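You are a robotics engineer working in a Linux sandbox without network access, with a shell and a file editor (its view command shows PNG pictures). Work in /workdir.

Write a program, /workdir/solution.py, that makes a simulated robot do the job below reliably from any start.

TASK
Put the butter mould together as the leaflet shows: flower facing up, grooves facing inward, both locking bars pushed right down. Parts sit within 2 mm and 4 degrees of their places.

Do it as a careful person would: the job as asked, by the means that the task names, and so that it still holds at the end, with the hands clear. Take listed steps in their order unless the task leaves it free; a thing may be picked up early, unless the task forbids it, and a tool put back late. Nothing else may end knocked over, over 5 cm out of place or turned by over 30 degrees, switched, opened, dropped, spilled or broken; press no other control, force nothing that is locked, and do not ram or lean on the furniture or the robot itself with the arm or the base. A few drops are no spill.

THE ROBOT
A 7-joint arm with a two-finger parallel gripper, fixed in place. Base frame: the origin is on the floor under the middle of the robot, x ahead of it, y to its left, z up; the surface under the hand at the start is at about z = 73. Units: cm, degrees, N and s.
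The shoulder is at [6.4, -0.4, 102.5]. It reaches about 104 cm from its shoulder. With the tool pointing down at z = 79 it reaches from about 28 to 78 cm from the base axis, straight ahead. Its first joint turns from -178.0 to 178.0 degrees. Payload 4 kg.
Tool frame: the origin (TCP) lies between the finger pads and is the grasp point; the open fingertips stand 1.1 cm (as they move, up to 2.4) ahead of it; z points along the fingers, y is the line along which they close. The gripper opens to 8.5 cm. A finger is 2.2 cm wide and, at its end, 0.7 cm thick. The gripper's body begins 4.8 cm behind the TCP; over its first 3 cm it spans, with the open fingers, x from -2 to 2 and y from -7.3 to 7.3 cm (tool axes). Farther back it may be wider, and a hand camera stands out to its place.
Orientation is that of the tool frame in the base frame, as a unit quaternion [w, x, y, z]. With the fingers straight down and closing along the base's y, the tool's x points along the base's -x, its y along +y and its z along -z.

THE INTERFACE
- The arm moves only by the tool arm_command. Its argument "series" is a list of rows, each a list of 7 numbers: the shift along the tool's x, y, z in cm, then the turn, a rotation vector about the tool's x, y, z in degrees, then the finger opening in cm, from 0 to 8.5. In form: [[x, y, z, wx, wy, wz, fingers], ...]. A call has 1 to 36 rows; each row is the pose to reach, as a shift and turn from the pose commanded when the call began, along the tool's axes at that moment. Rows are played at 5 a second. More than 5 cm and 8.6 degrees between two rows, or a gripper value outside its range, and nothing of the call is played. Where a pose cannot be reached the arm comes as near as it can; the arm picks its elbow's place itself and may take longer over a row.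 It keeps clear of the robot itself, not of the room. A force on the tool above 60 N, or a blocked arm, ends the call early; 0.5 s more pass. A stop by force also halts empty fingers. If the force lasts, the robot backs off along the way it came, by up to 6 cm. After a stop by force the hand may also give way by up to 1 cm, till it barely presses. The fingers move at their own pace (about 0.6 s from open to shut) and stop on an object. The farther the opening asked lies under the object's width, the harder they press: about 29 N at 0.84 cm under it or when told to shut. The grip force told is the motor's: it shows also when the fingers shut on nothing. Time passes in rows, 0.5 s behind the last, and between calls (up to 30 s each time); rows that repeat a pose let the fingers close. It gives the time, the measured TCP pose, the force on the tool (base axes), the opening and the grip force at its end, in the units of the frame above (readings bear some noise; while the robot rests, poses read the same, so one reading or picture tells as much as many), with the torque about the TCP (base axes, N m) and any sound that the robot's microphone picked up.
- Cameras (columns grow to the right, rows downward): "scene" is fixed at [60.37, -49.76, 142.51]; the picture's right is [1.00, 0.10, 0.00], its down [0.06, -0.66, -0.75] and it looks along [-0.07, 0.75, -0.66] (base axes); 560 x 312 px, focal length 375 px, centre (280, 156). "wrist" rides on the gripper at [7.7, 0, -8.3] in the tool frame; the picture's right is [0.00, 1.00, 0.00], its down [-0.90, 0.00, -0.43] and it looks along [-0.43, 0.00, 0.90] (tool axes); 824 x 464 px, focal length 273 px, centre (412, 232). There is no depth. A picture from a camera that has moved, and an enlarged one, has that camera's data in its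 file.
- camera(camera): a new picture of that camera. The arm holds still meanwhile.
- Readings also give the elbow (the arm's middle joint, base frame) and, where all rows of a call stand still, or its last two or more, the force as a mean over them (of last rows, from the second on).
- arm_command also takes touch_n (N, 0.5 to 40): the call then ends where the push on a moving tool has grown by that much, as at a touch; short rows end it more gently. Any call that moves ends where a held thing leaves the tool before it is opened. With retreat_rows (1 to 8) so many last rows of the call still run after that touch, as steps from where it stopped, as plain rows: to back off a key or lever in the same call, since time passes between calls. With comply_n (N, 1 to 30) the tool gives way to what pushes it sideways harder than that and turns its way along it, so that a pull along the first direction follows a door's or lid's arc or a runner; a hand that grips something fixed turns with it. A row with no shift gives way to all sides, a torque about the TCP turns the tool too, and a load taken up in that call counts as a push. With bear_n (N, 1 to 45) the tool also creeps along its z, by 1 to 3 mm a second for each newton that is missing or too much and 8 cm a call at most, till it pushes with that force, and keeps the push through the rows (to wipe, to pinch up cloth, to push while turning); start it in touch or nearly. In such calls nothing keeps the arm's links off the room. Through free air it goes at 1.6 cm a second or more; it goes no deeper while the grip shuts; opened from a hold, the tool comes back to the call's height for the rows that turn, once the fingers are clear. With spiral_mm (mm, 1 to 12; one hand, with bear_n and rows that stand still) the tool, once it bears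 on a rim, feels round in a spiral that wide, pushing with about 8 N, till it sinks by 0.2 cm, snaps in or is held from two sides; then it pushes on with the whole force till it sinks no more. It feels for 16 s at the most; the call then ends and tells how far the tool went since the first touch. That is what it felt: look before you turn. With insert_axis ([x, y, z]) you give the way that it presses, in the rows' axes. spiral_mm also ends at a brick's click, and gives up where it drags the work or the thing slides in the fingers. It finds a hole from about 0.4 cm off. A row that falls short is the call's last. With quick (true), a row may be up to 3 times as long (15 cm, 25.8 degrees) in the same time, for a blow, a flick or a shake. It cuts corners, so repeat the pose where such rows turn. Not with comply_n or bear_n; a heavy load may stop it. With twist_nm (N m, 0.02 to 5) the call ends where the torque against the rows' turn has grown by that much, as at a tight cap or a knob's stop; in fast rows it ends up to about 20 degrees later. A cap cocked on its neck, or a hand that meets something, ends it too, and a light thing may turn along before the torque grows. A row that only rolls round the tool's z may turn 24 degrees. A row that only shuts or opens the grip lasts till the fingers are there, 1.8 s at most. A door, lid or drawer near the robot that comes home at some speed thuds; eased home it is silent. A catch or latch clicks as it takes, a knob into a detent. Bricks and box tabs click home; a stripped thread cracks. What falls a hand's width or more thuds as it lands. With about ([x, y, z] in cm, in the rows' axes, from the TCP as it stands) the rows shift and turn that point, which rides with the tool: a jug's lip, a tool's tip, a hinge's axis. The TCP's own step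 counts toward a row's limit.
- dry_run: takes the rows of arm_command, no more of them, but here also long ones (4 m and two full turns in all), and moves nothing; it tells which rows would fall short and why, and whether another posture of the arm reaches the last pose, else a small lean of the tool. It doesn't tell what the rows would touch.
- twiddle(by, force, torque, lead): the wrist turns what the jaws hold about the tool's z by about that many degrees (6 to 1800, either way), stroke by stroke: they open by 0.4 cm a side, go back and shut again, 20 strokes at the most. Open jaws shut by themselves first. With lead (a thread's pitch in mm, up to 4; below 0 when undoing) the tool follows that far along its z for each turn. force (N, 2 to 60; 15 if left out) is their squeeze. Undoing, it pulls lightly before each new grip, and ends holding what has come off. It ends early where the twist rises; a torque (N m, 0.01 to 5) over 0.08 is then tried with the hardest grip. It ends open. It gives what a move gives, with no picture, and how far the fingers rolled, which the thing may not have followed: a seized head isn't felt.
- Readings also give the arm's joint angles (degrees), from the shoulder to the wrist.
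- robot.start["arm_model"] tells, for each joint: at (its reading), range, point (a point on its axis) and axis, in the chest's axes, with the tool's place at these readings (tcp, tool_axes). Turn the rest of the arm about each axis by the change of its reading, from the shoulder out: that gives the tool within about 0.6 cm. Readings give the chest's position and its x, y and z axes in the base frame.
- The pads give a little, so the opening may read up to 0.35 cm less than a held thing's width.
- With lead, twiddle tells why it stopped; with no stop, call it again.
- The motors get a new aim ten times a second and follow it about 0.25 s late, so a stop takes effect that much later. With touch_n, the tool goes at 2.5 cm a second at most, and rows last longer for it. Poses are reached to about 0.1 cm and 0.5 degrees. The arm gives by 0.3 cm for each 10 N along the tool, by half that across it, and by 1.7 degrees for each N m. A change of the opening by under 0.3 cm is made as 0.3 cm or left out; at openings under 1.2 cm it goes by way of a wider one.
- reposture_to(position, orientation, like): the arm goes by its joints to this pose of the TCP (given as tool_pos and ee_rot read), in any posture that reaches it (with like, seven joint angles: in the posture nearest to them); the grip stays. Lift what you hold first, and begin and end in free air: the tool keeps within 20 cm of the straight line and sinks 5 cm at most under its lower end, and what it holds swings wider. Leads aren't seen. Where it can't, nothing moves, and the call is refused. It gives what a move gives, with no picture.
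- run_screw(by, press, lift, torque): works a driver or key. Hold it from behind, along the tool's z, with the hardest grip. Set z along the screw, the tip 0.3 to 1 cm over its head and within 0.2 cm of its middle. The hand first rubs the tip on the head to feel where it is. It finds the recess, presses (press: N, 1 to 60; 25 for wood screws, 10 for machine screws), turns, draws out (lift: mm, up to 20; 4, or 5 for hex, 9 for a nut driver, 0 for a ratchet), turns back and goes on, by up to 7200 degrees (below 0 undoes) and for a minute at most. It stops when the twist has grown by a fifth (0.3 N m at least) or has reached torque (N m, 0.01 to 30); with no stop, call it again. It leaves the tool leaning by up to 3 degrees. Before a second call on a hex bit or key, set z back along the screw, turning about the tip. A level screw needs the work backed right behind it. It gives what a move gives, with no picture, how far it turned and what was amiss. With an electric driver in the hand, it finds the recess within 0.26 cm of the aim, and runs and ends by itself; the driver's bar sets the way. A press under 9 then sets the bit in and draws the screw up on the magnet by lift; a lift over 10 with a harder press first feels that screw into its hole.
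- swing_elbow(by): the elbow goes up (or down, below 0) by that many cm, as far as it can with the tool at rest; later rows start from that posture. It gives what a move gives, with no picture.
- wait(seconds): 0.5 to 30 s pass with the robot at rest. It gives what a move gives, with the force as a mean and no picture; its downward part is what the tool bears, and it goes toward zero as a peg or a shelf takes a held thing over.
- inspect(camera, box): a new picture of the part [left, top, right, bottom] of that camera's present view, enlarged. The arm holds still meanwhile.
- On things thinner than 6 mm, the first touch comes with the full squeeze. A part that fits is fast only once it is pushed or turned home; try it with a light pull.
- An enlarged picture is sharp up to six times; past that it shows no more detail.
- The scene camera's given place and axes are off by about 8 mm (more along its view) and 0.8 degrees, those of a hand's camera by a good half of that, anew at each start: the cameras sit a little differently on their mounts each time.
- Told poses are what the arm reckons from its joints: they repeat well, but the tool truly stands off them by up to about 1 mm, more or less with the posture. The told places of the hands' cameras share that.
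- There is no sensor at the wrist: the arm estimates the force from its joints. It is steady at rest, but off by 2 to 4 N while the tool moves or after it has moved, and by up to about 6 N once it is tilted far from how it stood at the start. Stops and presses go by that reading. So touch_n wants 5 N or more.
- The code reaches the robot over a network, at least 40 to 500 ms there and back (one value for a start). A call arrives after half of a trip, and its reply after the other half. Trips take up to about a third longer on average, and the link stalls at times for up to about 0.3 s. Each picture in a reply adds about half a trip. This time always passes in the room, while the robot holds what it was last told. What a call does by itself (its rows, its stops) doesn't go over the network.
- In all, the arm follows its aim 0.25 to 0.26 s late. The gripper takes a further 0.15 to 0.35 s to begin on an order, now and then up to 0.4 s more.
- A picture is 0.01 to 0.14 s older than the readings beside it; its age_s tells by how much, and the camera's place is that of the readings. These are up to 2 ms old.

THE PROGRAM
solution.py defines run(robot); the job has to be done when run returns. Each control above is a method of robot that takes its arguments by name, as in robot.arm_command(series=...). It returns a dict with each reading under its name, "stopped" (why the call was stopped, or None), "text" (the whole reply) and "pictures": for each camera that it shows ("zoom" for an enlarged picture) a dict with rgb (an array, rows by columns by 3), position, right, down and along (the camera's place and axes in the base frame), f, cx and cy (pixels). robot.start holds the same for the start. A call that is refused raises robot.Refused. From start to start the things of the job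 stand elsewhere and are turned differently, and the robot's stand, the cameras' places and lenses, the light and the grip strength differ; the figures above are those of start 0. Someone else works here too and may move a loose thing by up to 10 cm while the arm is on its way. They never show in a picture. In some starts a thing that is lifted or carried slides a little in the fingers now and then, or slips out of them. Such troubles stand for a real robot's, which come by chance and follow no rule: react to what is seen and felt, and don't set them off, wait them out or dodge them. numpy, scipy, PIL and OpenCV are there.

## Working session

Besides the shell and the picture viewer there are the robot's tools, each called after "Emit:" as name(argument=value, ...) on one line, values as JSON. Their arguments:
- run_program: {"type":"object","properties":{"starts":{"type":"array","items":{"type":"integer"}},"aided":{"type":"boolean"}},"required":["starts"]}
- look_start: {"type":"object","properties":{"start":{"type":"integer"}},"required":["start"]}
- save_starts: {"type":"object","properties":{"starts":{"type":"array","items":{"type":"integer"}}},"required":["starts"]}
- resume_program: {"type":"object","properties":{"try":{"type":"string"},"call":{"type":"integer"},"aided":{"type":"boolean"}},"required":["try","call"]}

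Start 0 reads:
clock: 0.0
tool_pos: [33.2, 31.79, 106.95]
ee_rot: [-0.001, 0.0, 1.0, 0.0]
contact_force: [0.0, 0.0, 0.0]
wrist_torque: [0.0, 0.0, 0.0]
finger_gap: 8.51
grasp_force: 0.1
joint angles: [48.7, 15.0, -0.6, 84.6, 0.1, 80.5, 130.6]
elbow: [13.6, 7.79, 143.1]
chest position: [-0.01, 0.0, 102.49]
chest axes: [[1.0, 0.0002, 0.0], [-0.0002, 1.0, 0.0], [0.0, 0.0, 1.0]]
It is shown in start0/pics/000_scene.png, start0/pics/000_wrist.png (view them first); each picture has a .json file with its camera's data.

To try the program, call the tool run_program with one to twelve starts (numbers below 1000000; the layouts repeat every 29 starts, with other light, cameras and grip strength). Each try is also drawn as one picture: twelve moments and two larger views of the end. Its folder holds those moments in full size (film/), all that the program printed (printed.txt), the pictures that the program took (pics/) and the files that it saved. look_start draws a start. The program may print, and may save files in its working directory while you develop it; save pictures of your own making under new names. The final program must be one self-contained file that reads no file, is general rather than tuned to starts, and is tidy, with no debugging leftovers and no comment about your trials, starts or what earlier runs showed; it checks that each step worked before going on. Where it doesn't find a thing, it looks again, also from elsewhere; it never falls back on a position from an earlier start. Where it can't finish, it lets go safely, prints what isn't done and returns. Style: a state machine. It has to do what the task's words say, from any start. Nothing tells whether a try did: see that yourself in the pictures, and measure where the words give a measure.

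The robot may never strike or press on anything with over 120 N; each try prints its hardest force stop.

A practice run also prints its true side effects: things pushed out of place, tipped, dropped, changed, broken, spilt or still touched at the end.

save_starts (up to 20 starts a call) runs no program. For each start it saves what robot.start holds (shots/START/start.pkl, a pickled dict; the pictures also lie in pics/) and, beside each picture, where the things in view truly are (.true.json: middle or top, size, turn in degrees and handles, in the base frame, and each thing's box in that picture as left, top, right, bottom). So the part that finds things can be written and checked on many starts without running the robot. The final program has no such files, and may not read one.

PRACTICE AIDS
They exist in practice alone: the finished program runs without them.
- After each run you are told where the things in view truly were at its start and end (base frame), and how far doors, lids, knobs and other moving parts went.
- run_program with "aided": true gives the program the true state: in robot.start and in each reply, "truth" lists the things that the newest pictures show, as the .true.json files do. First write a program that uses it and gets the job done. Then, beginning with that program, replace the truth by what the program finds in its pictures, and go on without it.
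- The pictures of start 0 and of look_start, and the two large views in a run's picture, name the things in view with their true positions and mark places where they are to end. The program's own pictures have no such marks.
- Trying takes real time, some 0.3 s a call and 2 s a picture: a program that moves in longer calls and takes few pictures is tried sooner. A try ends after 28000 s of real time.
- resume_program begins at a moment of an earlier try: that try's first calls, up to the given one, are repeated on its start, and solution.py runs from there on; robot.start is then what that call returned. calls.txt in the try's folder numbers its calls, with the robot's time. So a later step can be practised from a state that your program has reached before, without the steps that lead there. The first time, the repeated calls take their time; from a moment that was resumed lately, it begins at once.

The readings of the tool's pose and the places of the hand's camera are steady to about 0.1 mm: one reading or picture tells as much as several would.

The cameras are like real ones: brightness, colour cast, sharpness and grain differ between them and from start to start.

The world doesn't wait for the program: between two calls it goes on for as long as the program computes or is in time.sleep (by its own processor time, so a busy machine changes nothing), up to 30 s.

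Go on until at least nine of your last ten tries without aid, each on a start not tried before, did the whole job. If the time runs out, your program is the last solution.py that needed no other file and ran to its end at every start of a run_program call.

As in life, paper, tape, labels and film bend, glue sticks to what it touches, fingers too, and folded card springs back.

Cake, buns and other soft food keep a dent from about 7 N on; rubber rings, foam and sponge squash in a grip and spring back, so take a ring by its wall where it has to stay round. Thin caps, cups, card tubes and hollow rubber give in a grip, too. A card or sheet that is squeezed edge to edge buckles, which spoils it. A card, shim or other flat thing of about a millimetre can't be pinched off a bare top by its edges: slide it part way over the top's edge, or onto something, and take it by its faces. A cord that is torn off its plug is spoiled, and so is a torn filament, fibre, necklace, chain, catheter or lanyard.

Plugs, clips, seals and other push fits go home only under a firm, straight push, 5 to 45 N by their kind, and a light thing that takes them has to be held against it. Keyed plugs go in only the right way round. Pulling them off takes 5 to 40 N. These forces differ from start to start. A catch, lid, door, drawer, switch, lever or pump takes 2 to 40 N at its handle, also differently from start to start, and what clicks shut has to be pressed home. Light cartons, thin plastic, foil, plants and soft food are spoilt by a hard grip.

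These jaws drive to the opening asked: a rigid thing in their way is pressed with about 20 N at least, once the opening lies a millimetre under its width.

```bash
cd /workdir; ls -laR . | head -50; cat start0/pics/*.json; nproc; python3 -c "import cv2, scipy, numpy; print(cv2.__version__, scipy.__version__, numpy.__version__)"
```

```text
.:
total 16
drwxr-xr-x  4 agent agent 4096 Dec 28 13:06 .
drwxr-xr-x 22 root  root  4096 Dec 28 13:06 ..
drwxr-xr-x  2 agent agent 4096 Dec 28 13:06 pics
drwxr-xr-x  3 agent agent 4096 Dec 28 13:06 start0

./pics:
total 8
drwxr-xr-x 2 agent agent 4096 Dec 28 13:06 .
drwxr-xr-x 4 agent agent 4096 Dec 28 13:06 ..

./start0:
total 12
drwxr-xr-x 3 agent agent 4096 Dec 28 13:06 .
drwxr-xr-x 4 agent agent 4096 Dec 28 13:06 ..
drwxr-xr-x 2 agent agent 4096 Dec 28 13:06 pics

./start0/pics:
total 968
drwxr-xr-x 2 agent agent   4096 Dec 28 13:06 .
drwxr-xr-x 3 agent agent   4096 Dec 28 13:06 ..
-rw-r--r-- 1 agent agent    196 Jan  1  1970 000_scene.json
-rw-r--r-- 1 agent agent 321956 Jan  1  1970 000_scene.png
-rw-r--r-- 1 agent agent    193 Jan  1  1970 000_wrist.json
-rw-r--r-- 1 agent agent 647611 Jan  1  1970 000_wrist.png
{"position": [60.37, -49.76, 142.51], "right": [0.9953, 0.0967, 0.0], "down": [0.0641, -0.6596, -0.7489], "along": [-0.0724, 0.7454, -0.6627], "f": 375.2, "cx": 280.0, "cy": 156.0, "age_s": 0.076}{"position": [25.46, 31.8, 115.28], "right": [0.0019, 1.0, -0.0002], "down": [0.9041, -0.0017, 0.4274], "along": [0.4274, -0.001, -0.9041], "f": 272.9, "cx": 412.0, "cy": 232.0, "age_s": 0.033}2
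4.12.0 1.16.1 2.3.5
```

View /workdir/start0/pics/000_scene.png

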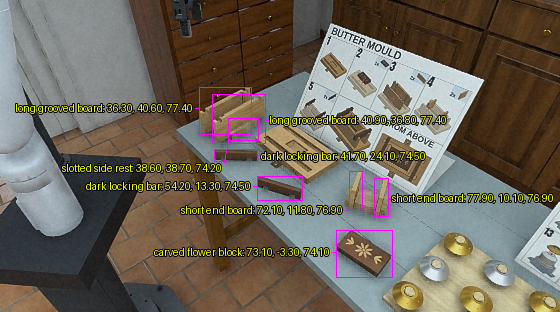

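View /workdir/start0/pics/000_wrist.png

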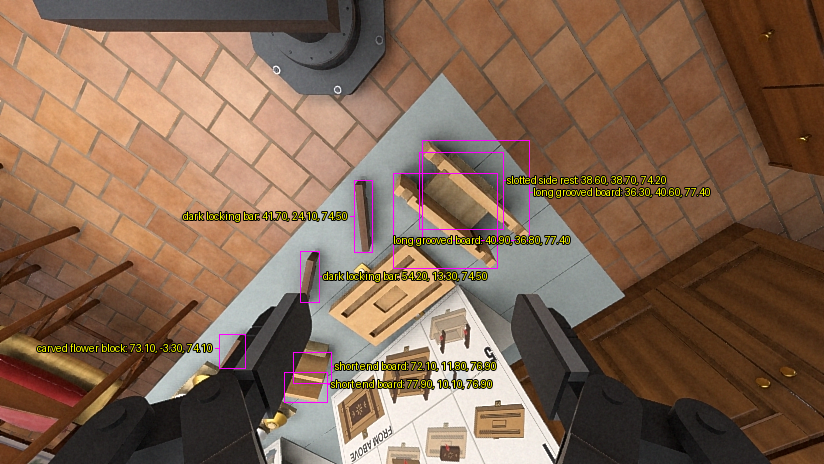

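Emit:
save_starts(starts=[0,1,2,3,4,5,6,7,8,9,10,11,12,13,14,15,16,17,18,19])

```text
shots/0: start.pkl, pics/000_scene.true.json, pics/000_wrist.true.json
shots/1: start.pkl, pics/000_scene.true.json, pics/000_wrist.true.json
shots/2: start.pkl, pics/000_scene.true.json, pics/000_wrist.true.json
shots/3: start.pkl, pics/000_scene.true.json, pics/000_wrist.true.json
shots/4: start.pkl, pics/000_scene.true.json, pics/000_wrist.true.json
shots/5: start.pkl, pics/000_scene.true.json, pics/000_wrist.true.json
shots/6: start.pkl, pics/000_scene.true.json, pics/000_wrist.true.json
shots/7: start.pkl, pics/000_scene.true.json, pics/000_wrist.true.json
shots/8: start.pkl, pics/000_scene.true.json, pics/000_wrist.true.json
shots/9: start.pkl, pics/000_scene.true.json, pics/000_wrist.true.json
shots/10: start.pkl, pics/000_scene.true.json, pics/000_wrist.true.json
shots/11: start.pkl, pics/000_scene.true.json, pics/000_wrist.true.json
shots/12: start.pkl, pics/000_scene.true.json, pics/000_wrist.true.json
shots/13: start.pkl, pics/000_scene.true.json, pics/000_wrist.true.json
shots/14: start.pkl, pics/000_scene.true.json, pics/000_wrist.true.json
shots/15: start.pkl, pics/000_scene.true.json, pics/000_wrist.true.json
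shots/16: start.pkl, pics/000_scene.true.json, pics/000_wrist.true.json
shots/17: start.pkl, pics/000_scene.true.json, pics/000_wrist.true.json
shots/18: start.pkl, pics/000_scene.true.json, pics/000_wrist.true.json
shots/19: start.pkl, pics/000_scene.true.json, pics/000_wrist.true.json
```

Emit:
look_start(start=1)

```text
clock: 0.0
tool_pos: [51.85, -16.19, 102.8]
ee_rot: [0.0, 0.0, 1.0, 0.0]
contact_force: [0.0, 0.0, 0.0]
wrist_torque: [0.0, 0.0, 0.0]
finger_gap: 8.53
grasp_force: 0.0
joint angles: [5.8, 28.5, 41.9, 78.3, -18.9, 80.3, -144.2]
elbow: [26.4, 1.38, 139.31]
chest position: [-0.02, 0.01, 102.49]
chest axes: [[1.0, 0.0002, 0.0], [-0.0002, 1.0, 0.0], [0.0, 0.0, 1.0]]
pictures: runs/002_start1/pics/000_scene.png, runs/002_start1/pics/000_wrist.png
```

```bash
cd /workdir; cat shots/0/pics/000_scene.true.json; echo; cat shots/0/pics/000_wrist.true.json; echo; python3 -c "
import pickle
d=pickle.load(open('shots/0/start.pkl','rb'))
for k,v in d.items():
    if k=='pictures':
        for c,p in v.items(): print(c,{a:(b if a!='rgb' else b.shape) for a,b in p.items()})
    else: print(k,repr(v))
"; ls shots/0/pics
```

```text
{"time_s": 0.0, "things": [{"name": "carved flower block", "centre": [73.1, -3.3, 74.1], "size": [9.8, 5.5, 2.2], "yaw": 144.0, "tilt": 0, "foot_top_z": [73.0, 75.2], "box": [336, 230, 392, 277]}, {"name": "long grooved board", "centre": [36.3, 40.6, 77.4], "size": [18.0, 1.4, 7.2], "yaw": -129.0, "tilt": 0, "foot_top_z": [73.8, 81.0], "box": [199, 87, 251, 134]}, {"name": "short end board", "centre": [72.1, 11.8, 76.9], "size": [1.0, 6.5, 6.2], "yaw": -17.0, "tilt": 0, "foot_top_z": [73.8, 80.0], "box": [349, 171, 362, 209]}, {"name": "dark locking bar", "centre": [41.7, 24.1, 74.5], "size": [1.2, 11.2, 3.0], "yaw": 92.0, "tilt": 0, "foot_top_z":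 [73.0, 76.0], "box": [214, 149, 257, 161]}, {"name": "long grooved board", "centre": [40.9, 36.8, 77.4], "size": [18.0, 1.4, 7.2], "yaw": 51.0, "tilt": 0, "foot_top_z": [73.8, 81.0], "box": [212, 94, 265, 143]}, {"name": "short end board", "centre": [77.9, 10.1, 76.9], "size": [1.0, 6.5, 6.2], "yaw": -17.0, "tilt": 0, "foot_top_z": [73.8, 80.0], "box": [374, 178, 388, 216]}, {"name": "dark locking bar", "centre": [54.2, 13.3, 74.5], "size": [1.2, 11.2, 3.0], "yaw": 72.0, "tilt": 0, "foot_top_z": [73.0, 76.0], "box": [257, 176, 302, 200]}, {"name": "slotted side rest", "centre": [38.6, 38.7, 74.2], "size": [9.6, 10.0, 2.4], "yaw": -39.0, "tilt": 0, "foot_top_z": [73.0, 75.4], "box": [228, 118, 258, 140]}]}
{"time_s": 0.0, "things": [{"name": "carved flower block", "centre": [73.1, -3.3, 74.1], "size": [9.8, 5.5, 2.2], "yaw": 144.0, "tilt": 0, "foot_top_z": [73.0, 75.2], "box": [219, 334, 245, 368]}, {"name": "long grooved board", "centre": [36.3, 40.6, 77.4], "size": [18.0, 1.4, 7.2], "yaw": -129.0, "tilt": 0, "foot_top_z": [73.8, 81.0], "box": [422, 140, 529, 240]}, {"name": "short end board", "centre": [72.1, 11.8, 76.9], "size": [1.0, 6.5, 6.2], "yaw": -17.0, "tilt": 0, "foot_top_z": [73.8, 80.0], "box": [293, 352, 331, 383]}, {"name": "dark locking bar", "centre": [41.7, 24.1, 74.5], "size": [1.2, 11.2, 3.0], "yaw": 92.0, "tilt": 0, "foot_top_z": [73.0, 76.0], "box": [354, 180, 372, 252]}, {"name": "long grooved board", "centre": [40.9, 36.8, 77.4], "size": [18.0, 1.4, 7.2], "yaw": 51.0, "tilt": 0, "foot_top_z": [73.8, 81.0], "box": [393, 173, 497, 268]}, {"name": "short end board", "centre": [77.9, 10.1, 76.9], "size": [1.0, 6.5, 6.2], "yaw": -17.0, "tilt": 0, "foot_top_z": [73.8, 80.0], "box": [284, 372, 327, 402]}, {"name": "dark locking bar", "centre": [54.2, 13.3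, 74.5], "size": [1.2, 11.2, 3.0], "yaw": 72.0, "tilt": 0, "foot_top_z": [73.0, 76.0], "box": [300, 251, 319, 302]}, {"name": "slotted side rest", "centre": [38.6, 38.7, 74.2], "size": [9.6, 10.0, 2.4], "yaw": -39.0, "tilt": 0, "foot_top_z": [73.0, 75.4], "box": [419, 152, 503, 229]}]}
stopped None
text 'clock: 0.0\ntool_pos: [33.2, 31.79, 106.95]\nee_rot: [-0.001, 0.0, 1.0, 0.0]\ncontact_force: [0.0, 0.0, 0.0]\nwrist_torque: [0.0, 0.0, 0.0]\nfinger_gap: 8.51\ngrasp_force: 0.1\njoint angles: [48.7, 15.0, -0.6, 84.6, 0.1, 80.5, 130.6]\nelbow: [13.6, 7.79, 143.1]\nchest position: [-0.01, 0.0, 102.49]\nchest axes: [[1.0, 0.0002, 0.0], [-0.0002, 1.0, 0.0], [0.0, 0.0, 1.0]]'
clock 0.0
tool_pos [33.2, 31.79, 106.95]
ee_rot [-0.001, 0.0, 1.0, 0.0]
contact_force [0.0, 0.0, 0.0]
wrist_torque [0.0, 0.0, 0.0]
finger_gap 8.51
grasp_force 0.1
joint angles [48.7, 15.0, -0.6, 84.6, 0.1, 80.5, 130.6]
elbow [13.6, 7.79, 143.1]
chest position [-0.01, 0.0, 102.49]
chest axes [[1.0, 0.0002, 0.0], [-0.0002, 1.0, 0.0], [0.0, 0.0, 1.0]]
scene {'position': array([ 60.37, -49.76, 142.51]), 'right': array([0.9953, 0.0967, 0.    ]), 'down': array([ 0.0641, -0.6596, -0.7489]), 'along': array([-0.0724,  0.7454, -0.6627]), 'f': 375.2, 'cx': 280.0, 'cy': 156.0, 'age_s': 0.076, 'rgb': (312, 560, 3)}
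wrist {'position': array([ 25.46,  31.8 , 115.28]), 'right': array([ 1.9e-03,  1.0e+00, -2.0e-04]), 'down': array([ 0.9041, -0.0017,  0.4274]), 'along': array([ 0.4274, -0.001 , -0.9041]), 'f': 272.9, 'cx': 412.0, 'cy': 232.0, 'age_s': 0.033, 'rgb': (464, 824, 3)}
arm_model {'at': [48.73, 15.01, -0.65, 84.58, 0.13, 80.5, 130.6], 'range': [[-175.0, 175.0], [-126.0, 126.0], [-175.0, 175.0], [2.0, 145.0], [-175.0, 175.0], [-117.0, 117.0], [-175.0, 175.0]], 'point': [[6.0, 0.0, -12.84], [6.4, -0.35, 0.0], [10.48, 3.32, 20.32], [13.59, 7.83, 40.64], [26.48, 23.85, 37.17], [33.27, 31.79, 35.41], [33.23, 31.79, 18.66]], 'axis': [[0.0, 0.0, 1.0], [-0.7516, 0.6596, 0.0], [-0.1708, -0.1946, -0.9659], [-0.7588, 0.6514, 0.0029], [-0.6419, -0.7485, 0.1666], [-0.759, 0.6511, 0.0008], [0.0016, 0.0007, 1.0]], 'slides': [False, False, False, False, False, False, False], 'tcp': [33.21, 31.78, 4.46], 'tool_axes': [[-1.0, 0.0004, 0.0016], [0.0004, 1.0, -0.0007], [-0.0016, -0.0007, -1.0]]}
000_scene.json
000_scene.png
000_scene.true.json
000_wrist.json
000_wrist.png
000_wrist.true.json
```

View /workdir/runs/002_start1/pics/000_scene.png

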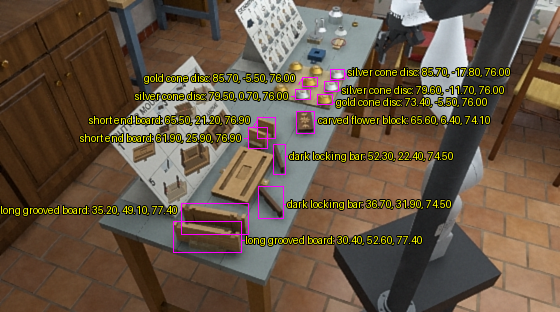

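View /workdir/runs/002_start1/pics/000_wrist.png

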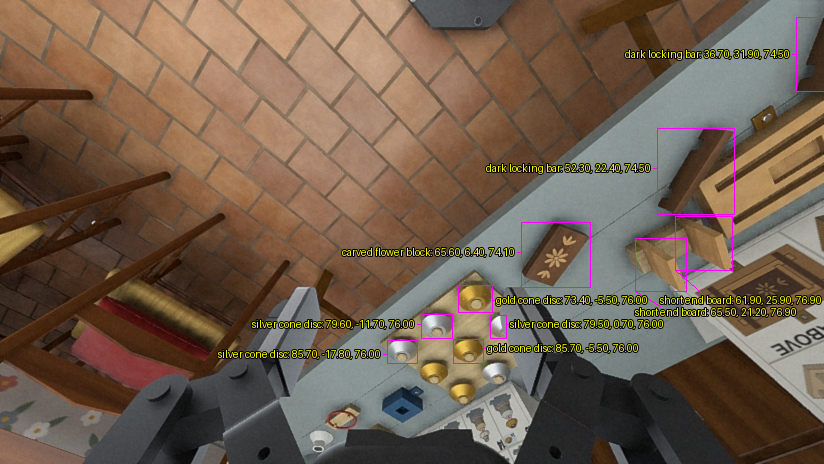

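Emit:
save_starts(starts=[20,21,22,23,24,25,26,27,28,29,30,31])

```text
shots/20: start.pkl, pics/000_scene.true.json, pics/000_wrist.true.json
shots/21: start.pkl, pics/000_scene.true.json, pics/000_wrist.true.json
shots/22: start.pkl, pics/000_scene.true.json, pics/000_wrist.true.json
shots/23: start.pkl, pics/000_scene.true.json, pics/000_wrist.true.json
shots/24: start.pkl, pics/000_scene.true.json, pics/000_wrist.true.json
shots/25: start.pkl, pics/000_scene.true.json, pics/000_wrist.true.json
shots/26: start.pkl, pics/000_scene.true.json, pics/000_wrist.true.json
shots/27: start.pkl, pics/000_scene.true.json, pics/000_wrist.true.json
shots/28: start.pkl, pics/000_scene.true.json, pics/000_wrist.true.json
shots/29: start.pkl, pics/000_scene.true.json, pics/000_wrist.true.json
shots/30: start.pkl, pics/000_scene.true.json, pics/000_wrist.true.json
shots/31: start.pkl, pics/000_scene.true.json, pics/000_wrist.true.json
```

```bash
cd /workdir; mkdir -p dev; cat > dev/sheet.py <<'E'
import pickle,numpy as np,cv2,json
from scipy.spatial.transform import Rotation as R
sc=[];wr=[]
for s in range(32):
    d=pickle.load(open(f'shots/{s}/start.pkl','rb'))
    p=d['pictures']
    q=d['ee_rot'];Rm=R.from_quat([q[1],q[2],q[3],q[0]]).as_matrix()
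    w=p['wrist']
    print(s,d['tool_pos'],d['ee_rot'],'cam',np.round(Rm.T@(w['position']-d['tool_pos']),2),np.round(Rm.T@w['along'],3),w['f'],w['rgb'].shape,'scene',p['scene']['position'],p['scene']['f'],p['scene']['rgb'].shape,d['chest position'],d['joint angles'])
    a=cv2.resize(p['scene']['rgb'],(560,312));cv2.putText(a,str(s),(5,25),0,1,(255,255,0),2);sc.append(a)
    a=cv2.resize(w['rgb'],(560,312));cv2.putText(a,str(s),(5,25),0,1,(255,255,0),2);wr.append(a)
for n,L in (('sc',sc),('wr',wr)):
    for k in range(3):
        l=L[k*12:k*12+12]
        while len(l)<12:l.append(np.zeros_like(L[0]))
        cv2.imwrite(f'dev/{n}{k}.png',np.vstack([np.hstack(l[i*3:i*3+3]) for i in range(4)])[...,::-1])
E
python3 dev/sheet.py
```

```text
0 [33.2, 31.79, 106.95] [-0.001, 0.0, 1.0, 0.0] cam [ 7.76  0.01 -8.31] [-0.429 -0.001  0.903] 272.9 (464, 824, 3) scene [ 60.37 -49.76 142.51] 375.2 (312, 560, 3) [-0.01, 0.0, 102.49] [48.7, 15.0, -0.6, 84.6, 0.1, 80.5, 130.6]
1 [51.85, -16.19, 102.8] [0.0, 0.0, 1.0, 0.0] cam [ 7.62 -0.03 -8.32] [-0.43   0.001  0.902] 272.9 (464, 824, 3) scene [-37.63  60.52 171.6 ] 428.6 (312, 560, 3) [-0.02, 0.01, 102.49] [5.8, 28.5, 41.9, 78.3, -18.9, 80.3, -144.2]
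2 [42.29, 18.06, 103.43] [0.0, 0.0, 1.0, 0.0] cam [ 7.78  0.02 -8.31] [-0.431 -0.002  0.902] 272.9 (464, 824, 3) scene [ 72.47 -55.15 184.22] 428.6 (312, 560, 3) [0.0, 0.02, 102.48] [-1.4, 18.1, -37.3, 91.2, 11.2, 74.6, 142.4]
3 [23.14, 39.73, 106.14] [0.0, -0.001, 1.0, 0.001] cam [ 7.67  0.11 -8.3 ] [-0.428 -0.001  0.904] 272.9 (464, 824, 3) scene [ 48.3  -25.57 155.73] 350.9 (312, 560, 3) [-0.01, 0.01, 102.47] [65.7, 17.1, -1.0, 83.3, 0.2, 79.6, 113.3]
4 [51.36, -17.82, 103.05] [0.001, 0.0, 1.0, 0.0] cam [ 7.75  0.03 -8.33] [-0.428 -0.     0.904] 272.9 (464, 824, 3) scene [ 87.   -40.8  136.62] 410.1 (312, 560, 3) [0.0, 0.0, 102.48] [3.8, 28.4, 42.0, 77.9, -18.9, 80.6, -142.3]
5 [54.26, 2.78, 98.01] [0.001, 0.0, 1.0, 0.0] cam [ 7.74  0.03 -8.34] [-0.43  -0.001  0.903] 272.9 (464, 824, 3) scene [-18.25  53.96 136.13] 387.9 (312, 560, 3) [-0.02, -0.01, 102.49] [-27.5, 36.7, -53.7, 82.7, 29.9, 75.5, 151.8]
6 [18.43, 46.91, 101.13] [0.0, 0.0, 1.0, 0.0] cam [ 7.72  0.04 -8.36] [-0.429 -0.001  0.903] 272.9 (464, 824, 3) scene [ 69.29 -48.04 172.17] 428.6 (312, 560, 3) [0.01, -0.01, 102.48] [75.1, 25.6, 0.2, 79.8, -0.2, 74.6, 105.1]
7 [50.24, -6.02, 107.45] [0.0, 0.0, 1.0, 0.0] cam [ 7.71 -0.08 -8.32] [-0.43  -0.001  0.903] 272.9 (464, 824, 3) scene [ 89.35 -33.55 134.27] 368.7 (312, 560, 3) [0.01, 0.01, 102.49] [14.0, 19.8, 32.3, 79.5, -10.5, 83.7, -162.2]
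8 [51.57, -1.51, 101.26] [0.0, 0.0, 1.0, 0.0] cam [ 7.69 -0.08 -8.32] [-0.431  0.001  0.902] 272.9 (464, 824, 3) scene [  4.66  39.24 155.51] 359.4 (312, 560, 3) [0.0, 0.01, 102.45] [-42.0, 40.9, -74.9, 84.1, 39.4, 84.7, 147.4]
9 [31.93, 35.34, 104.83] [0.0, 0.001, 1.0, 0.001] cam [ 7.74 -0.05 -8.36] [-0.43  -0.     0.903] 272.9 (464, 824, 3) scene [ 67.67 -30.61 147.4 ] 381.7 (312, 560, 3) [0.01, -0.0, 102.48] [52.3, 18.2, -1.7, 84.1, 0.5, 77.7, 125.9]
10 [54.52, -11.24, 99.97] [0.0, 0.0, 1.0, 0.0] cam [ 7.72  0.1  -8.35] [-0.43  -0.002  0.903] 272.9 (464, 824, 3) scene [-52.27  53.25 152.51] 428.6 (312, 560, 3) [-0.01, 0.01, 102.47] [11.5, 31.2, 41.4, 79.6, -20.6, 76.9, -149.6]
11 [48.4, 4.92, 105.64] [0.0, 0.0, 1.0, 0.0] cam [ 7.67  0.06 -8.34] [-0.431  0.001  0.902] 272.9 (464, 824, 3) scene [ -5.17  47.02 142.7 ] 359.1 (312, 560, 3) [0.0, 0.01, 102.47] [-32.6, 27.4, -61.8, 83.7, 24.2, 83.1, 150.7]
12 [46.58, 7.2, 104.52] [0.0, -0.001, 1.0, 0.001] cam [ 7.75 -0.06 -8.31] [-0.43  -0.001  0.903] 272.9 (464, 824, 3) scene [  1.8   37.91 152.58] 365.1 (312, 560, 3) [0.0, 0.01, 102.48] [-31.0, 25.4, -61.4, 88.0, 22.5, 79.9, 148.1]
13 [51.23, -13.48, 103.89] [0.0, 0.0, 1.0, 0.0] cam [ 7.66 -0.05 -8.32] [-0.432  0.001  0.902] 272.9 (464, 824, 3) scene [ 94.35 -39.05 137.94] 337.7 (312, 560, 3) [0.01, -0.0, 102.5] [10.5, 26.3, 43.5, 79.9, -18.0, 80.9, -147.2]
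14 [15.03, 40.87, 104.25] [0.0, 0.0, 1.0, 0.0] cam [ 7.72 -0.08 -8.3 ] [-0.43  -0.001  0.903] 272.9 (464, 824, 3) scene [ 53.61 -11.04 153.18] 392.0 (312, 560, 3) [0.01, -0.0, 102.5] [76.1, 15.8, -1.7, 88.6, 0.5, 75.6, 102.1]
15 [53.78, -2.96, 101.31] [-0.001, -0.002, 1.0, 0.0] cam [ 7.64 -0.02 -8.34] [-0.431  0.     0.902] 272.9 (464, 824, 3) scene [-10.39  44.86 141.29] 358.4 (312, 560, 3) [-0.01, 0.01, 102.49] [24.6, 28.8, 45.7, 82.0, -20.6, 77.9, -157.9]
16 [15.86, 43.16, 102.67] [0.0, 0.0, 1.0, 0.0] cam [ 7.73  0.02 -8.34] [-0.431  0.001  0.902] 272.9 (464, 824, 3) scene [ 68.1  -28.19 143.25] 388.2 (312, 560, 3) [0.01, -0.0, 102.49] [75.2, 19.5, -2.4, 86.2, 0.9, 74.2, 102.2]
17 [45.84, 3.64, 106.92] [0.0, 0.0, 1.0, 0.0] cam [ 7.75 -0.04 -8.32] [-0.429 -0.003  0.903] 272.9 (464, 824, 3) scene [ -8.74  41.06 149.69] 375.9 (312, 560, 3) [0.0, 0.01, 102.47] [-43.5, 41.1, -93.8, 86.4, 41.2, 95.2, 132.9]
18 [46.08, -17.63, 108.06] [0.0, 0.0, 1.0, 0.0] cam [ 7.7  -0.07 -8.35] [-0.429  0.001  0.903] 272.9 (464, 824, 3) scene [-18.95  62.34 132.29] 417.7 (312, 560, 3) [-0.01, -0.0, 102.47] [4.1, 19.5, 40.9, 80.3, -12.7, 84.8, -143.7]
19 [14.8, 43.53, 99.74] [0.0, 0.0, 1.0, 0.0] cam [ 7.76  0.04 -8.3 ] [-0.43   0.001  0.903] 272.9 (464, 824, 3) scene [ 57.58 -14.55 152.47] 370.8 (312, 560, 3) [-0.01, 0.0, 102.48] [79.1, 20.8, 0.9, 89.9, -0.3, 69.2, 101.9]
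20 [42.82, 16.88, 102.48] [0.0, 0.0, 1.0, 0.0] cam [ 7.69 -0.04 -8.32] [-0.43   0.001  0.903] 272.9 (464, 824, 3) scene [125.05 -80.78 160.38] 428.6 (312, 560, 3) [-0.01, 0.0, 102.49] [-4.4, 18.8, -39.1, 92.5, 12.3, 73.1, 143.2]
21 [46.01, -0.43, 105.67] [0.001, 0.001, 1.0, 0.001] cam [ 7.65  0.04 -8.34] [-0.431  0.     0.902] 272.9 (464, 824, 3) scene [-38.13  52.4  158.85] 428.6 (312, 560, 3) [-0.0, 0.01, 102.47] [126.1, -43.6, 80.9, 91.5, 43.2, 95.0, 136.2]
22 [45.33, -7.69, 105.42] [0.0, 0.0, 1.0, 0.0] cam [ 7.71  0.06 -8.3 ] [-0.43   0.001  0.903] 272.9 (464, 824, 3) scene [-20.31  34.53 182.52] 428.6 (312, 560, 3) [-0.0, 0.01, 102.48] [9.8, 13.3, 27.0, 90.9, -6.2, 77.2, -162.1]
23 [50.29, -20.65, 99.5] [0.0, 0.0, 1.0, 0.0] cam [ 7.76 -0.03 -8.32] [-0.431 -0.002  0.902] 272.9 (464, 824, 3) scene [-43.22  49.59 165.52] 428.6 (312, 560, 3) [-0.02, -0.01, 102.48] [-2.1, 29.2, 37.2, 82.2, -17.8, 74.5, -139.5]
24 [52.02, -15.66, 101.22] [0.0, 0.0, 1.0, 0.0] cam [ 7.74  0.04 -8.32] [-0.429  0.001  0.903] 272.9 (464, 824, 3) scene [ -5.36  60.66 143.91] 387.7 (312, 560, 3) [-0.01, 0.01, 102.49] [6.1, 28.9, 40.8, 80.5, -18.9, 77.6, -144.8]
25 [32.55, 39.71, 102.29] [0.0, 0.0, 1.0, 0.001] cam [ 7.74  0.05 -8.33] [-0.429 -0.001  0.903] 272.9 (464, 824, 3) scene [ 62.24 -45.9  133.83] 407.3 (312, 560, 3) [0.0, 0.0, 102.46] [60.4, 24.1, 6.7, 80.1, -2.8, 76.0, 126.4]
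26 [30.68, 34.23, 105.68] [0.0, 0.0, 1.0, 0.0] cam [ 7.65  0.07 -8.34] [-0.429  0.001  0.903] 272.9 (464, 824, 3) scene [ 58.02 -54.49 134.41] 374.2 (312, 560, 3) [0.01, 0.01, 102.47] [52.7, 15.8, -1.7, 85.9, 0.5, 78.3, 125.5]
27 [43.19, 15.77, 103.94] [0.0, 0.0, 1.0, 0.0] cam [ 7.69  0.05 -8.3 ] [-0.431 -0.001  0.902] 272.9 (464, 824, 3) scene [ -0.16  48.49 140.41] 379.3 (312, 560, 3) [-0.01, -0.01, 102.48] [-4.0, 17.4, -35.9, 90.8, 10.4, 75.2, 146.7]
28 [44.97, 9.51, 108.1] [0.0, 0.0, 1.0, 0.0] cam [ 7.65  0.09 -8.34] [-0.43  -0.001  0.903] 272.9 (464, 824, 3) scene [ 85.5  -53.87 131.88] 378.6 (312, 560, 3) [-0.02, 0.0, 102.47] [-32.6, 26.8, -72.3, 84.4, 25.4, 87.2, 140.9]
29 [42.14, -23.29, 107.87] [0.0, 0.0, 1.0, 0.0] cam [ 7.74  0.   -8.32] [-0.43  -0.     0.903] 272.9 (464, 824, 3) scene [ 75.3  -43.14 150.86] 346.1 (312, 560, 3) [-0.0, 0.0, 102.47] [-9.3, 17.4, 33.2, 82.0, -9.5, 83.4, -137.6]
30 [45.35, 7.65, 103.91] [0.0, -0.002, 1.0, 0.001] cam [ 7.73 -0.03 -8.34] [-0.43  -0.002  0.903] 272.9 (464, 824, 3) scene [-39.3   35.95 173.48] 428.6 (312, 560, 3) [-0.01, -0.01, 102.47] [-32.9, 25.2, -64.4, 90.8, 23.0, 78.7, 146.1]
31 [35.18, 29.57, 104.71] [0.0, -0.001, 1.0, 0.0] cam [ 7.7  -0.05 -8.34] [-0.431  0.     0.902] 272.9 (464, 824, 3) scene [ 78.97 -75.74 218.09] 428.6 (312, 560, 3) [0.01, -0.0, 102.49] [42.7, 15.3, -3.3, 88.4, 0.9, 76.4, 134.0]
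```

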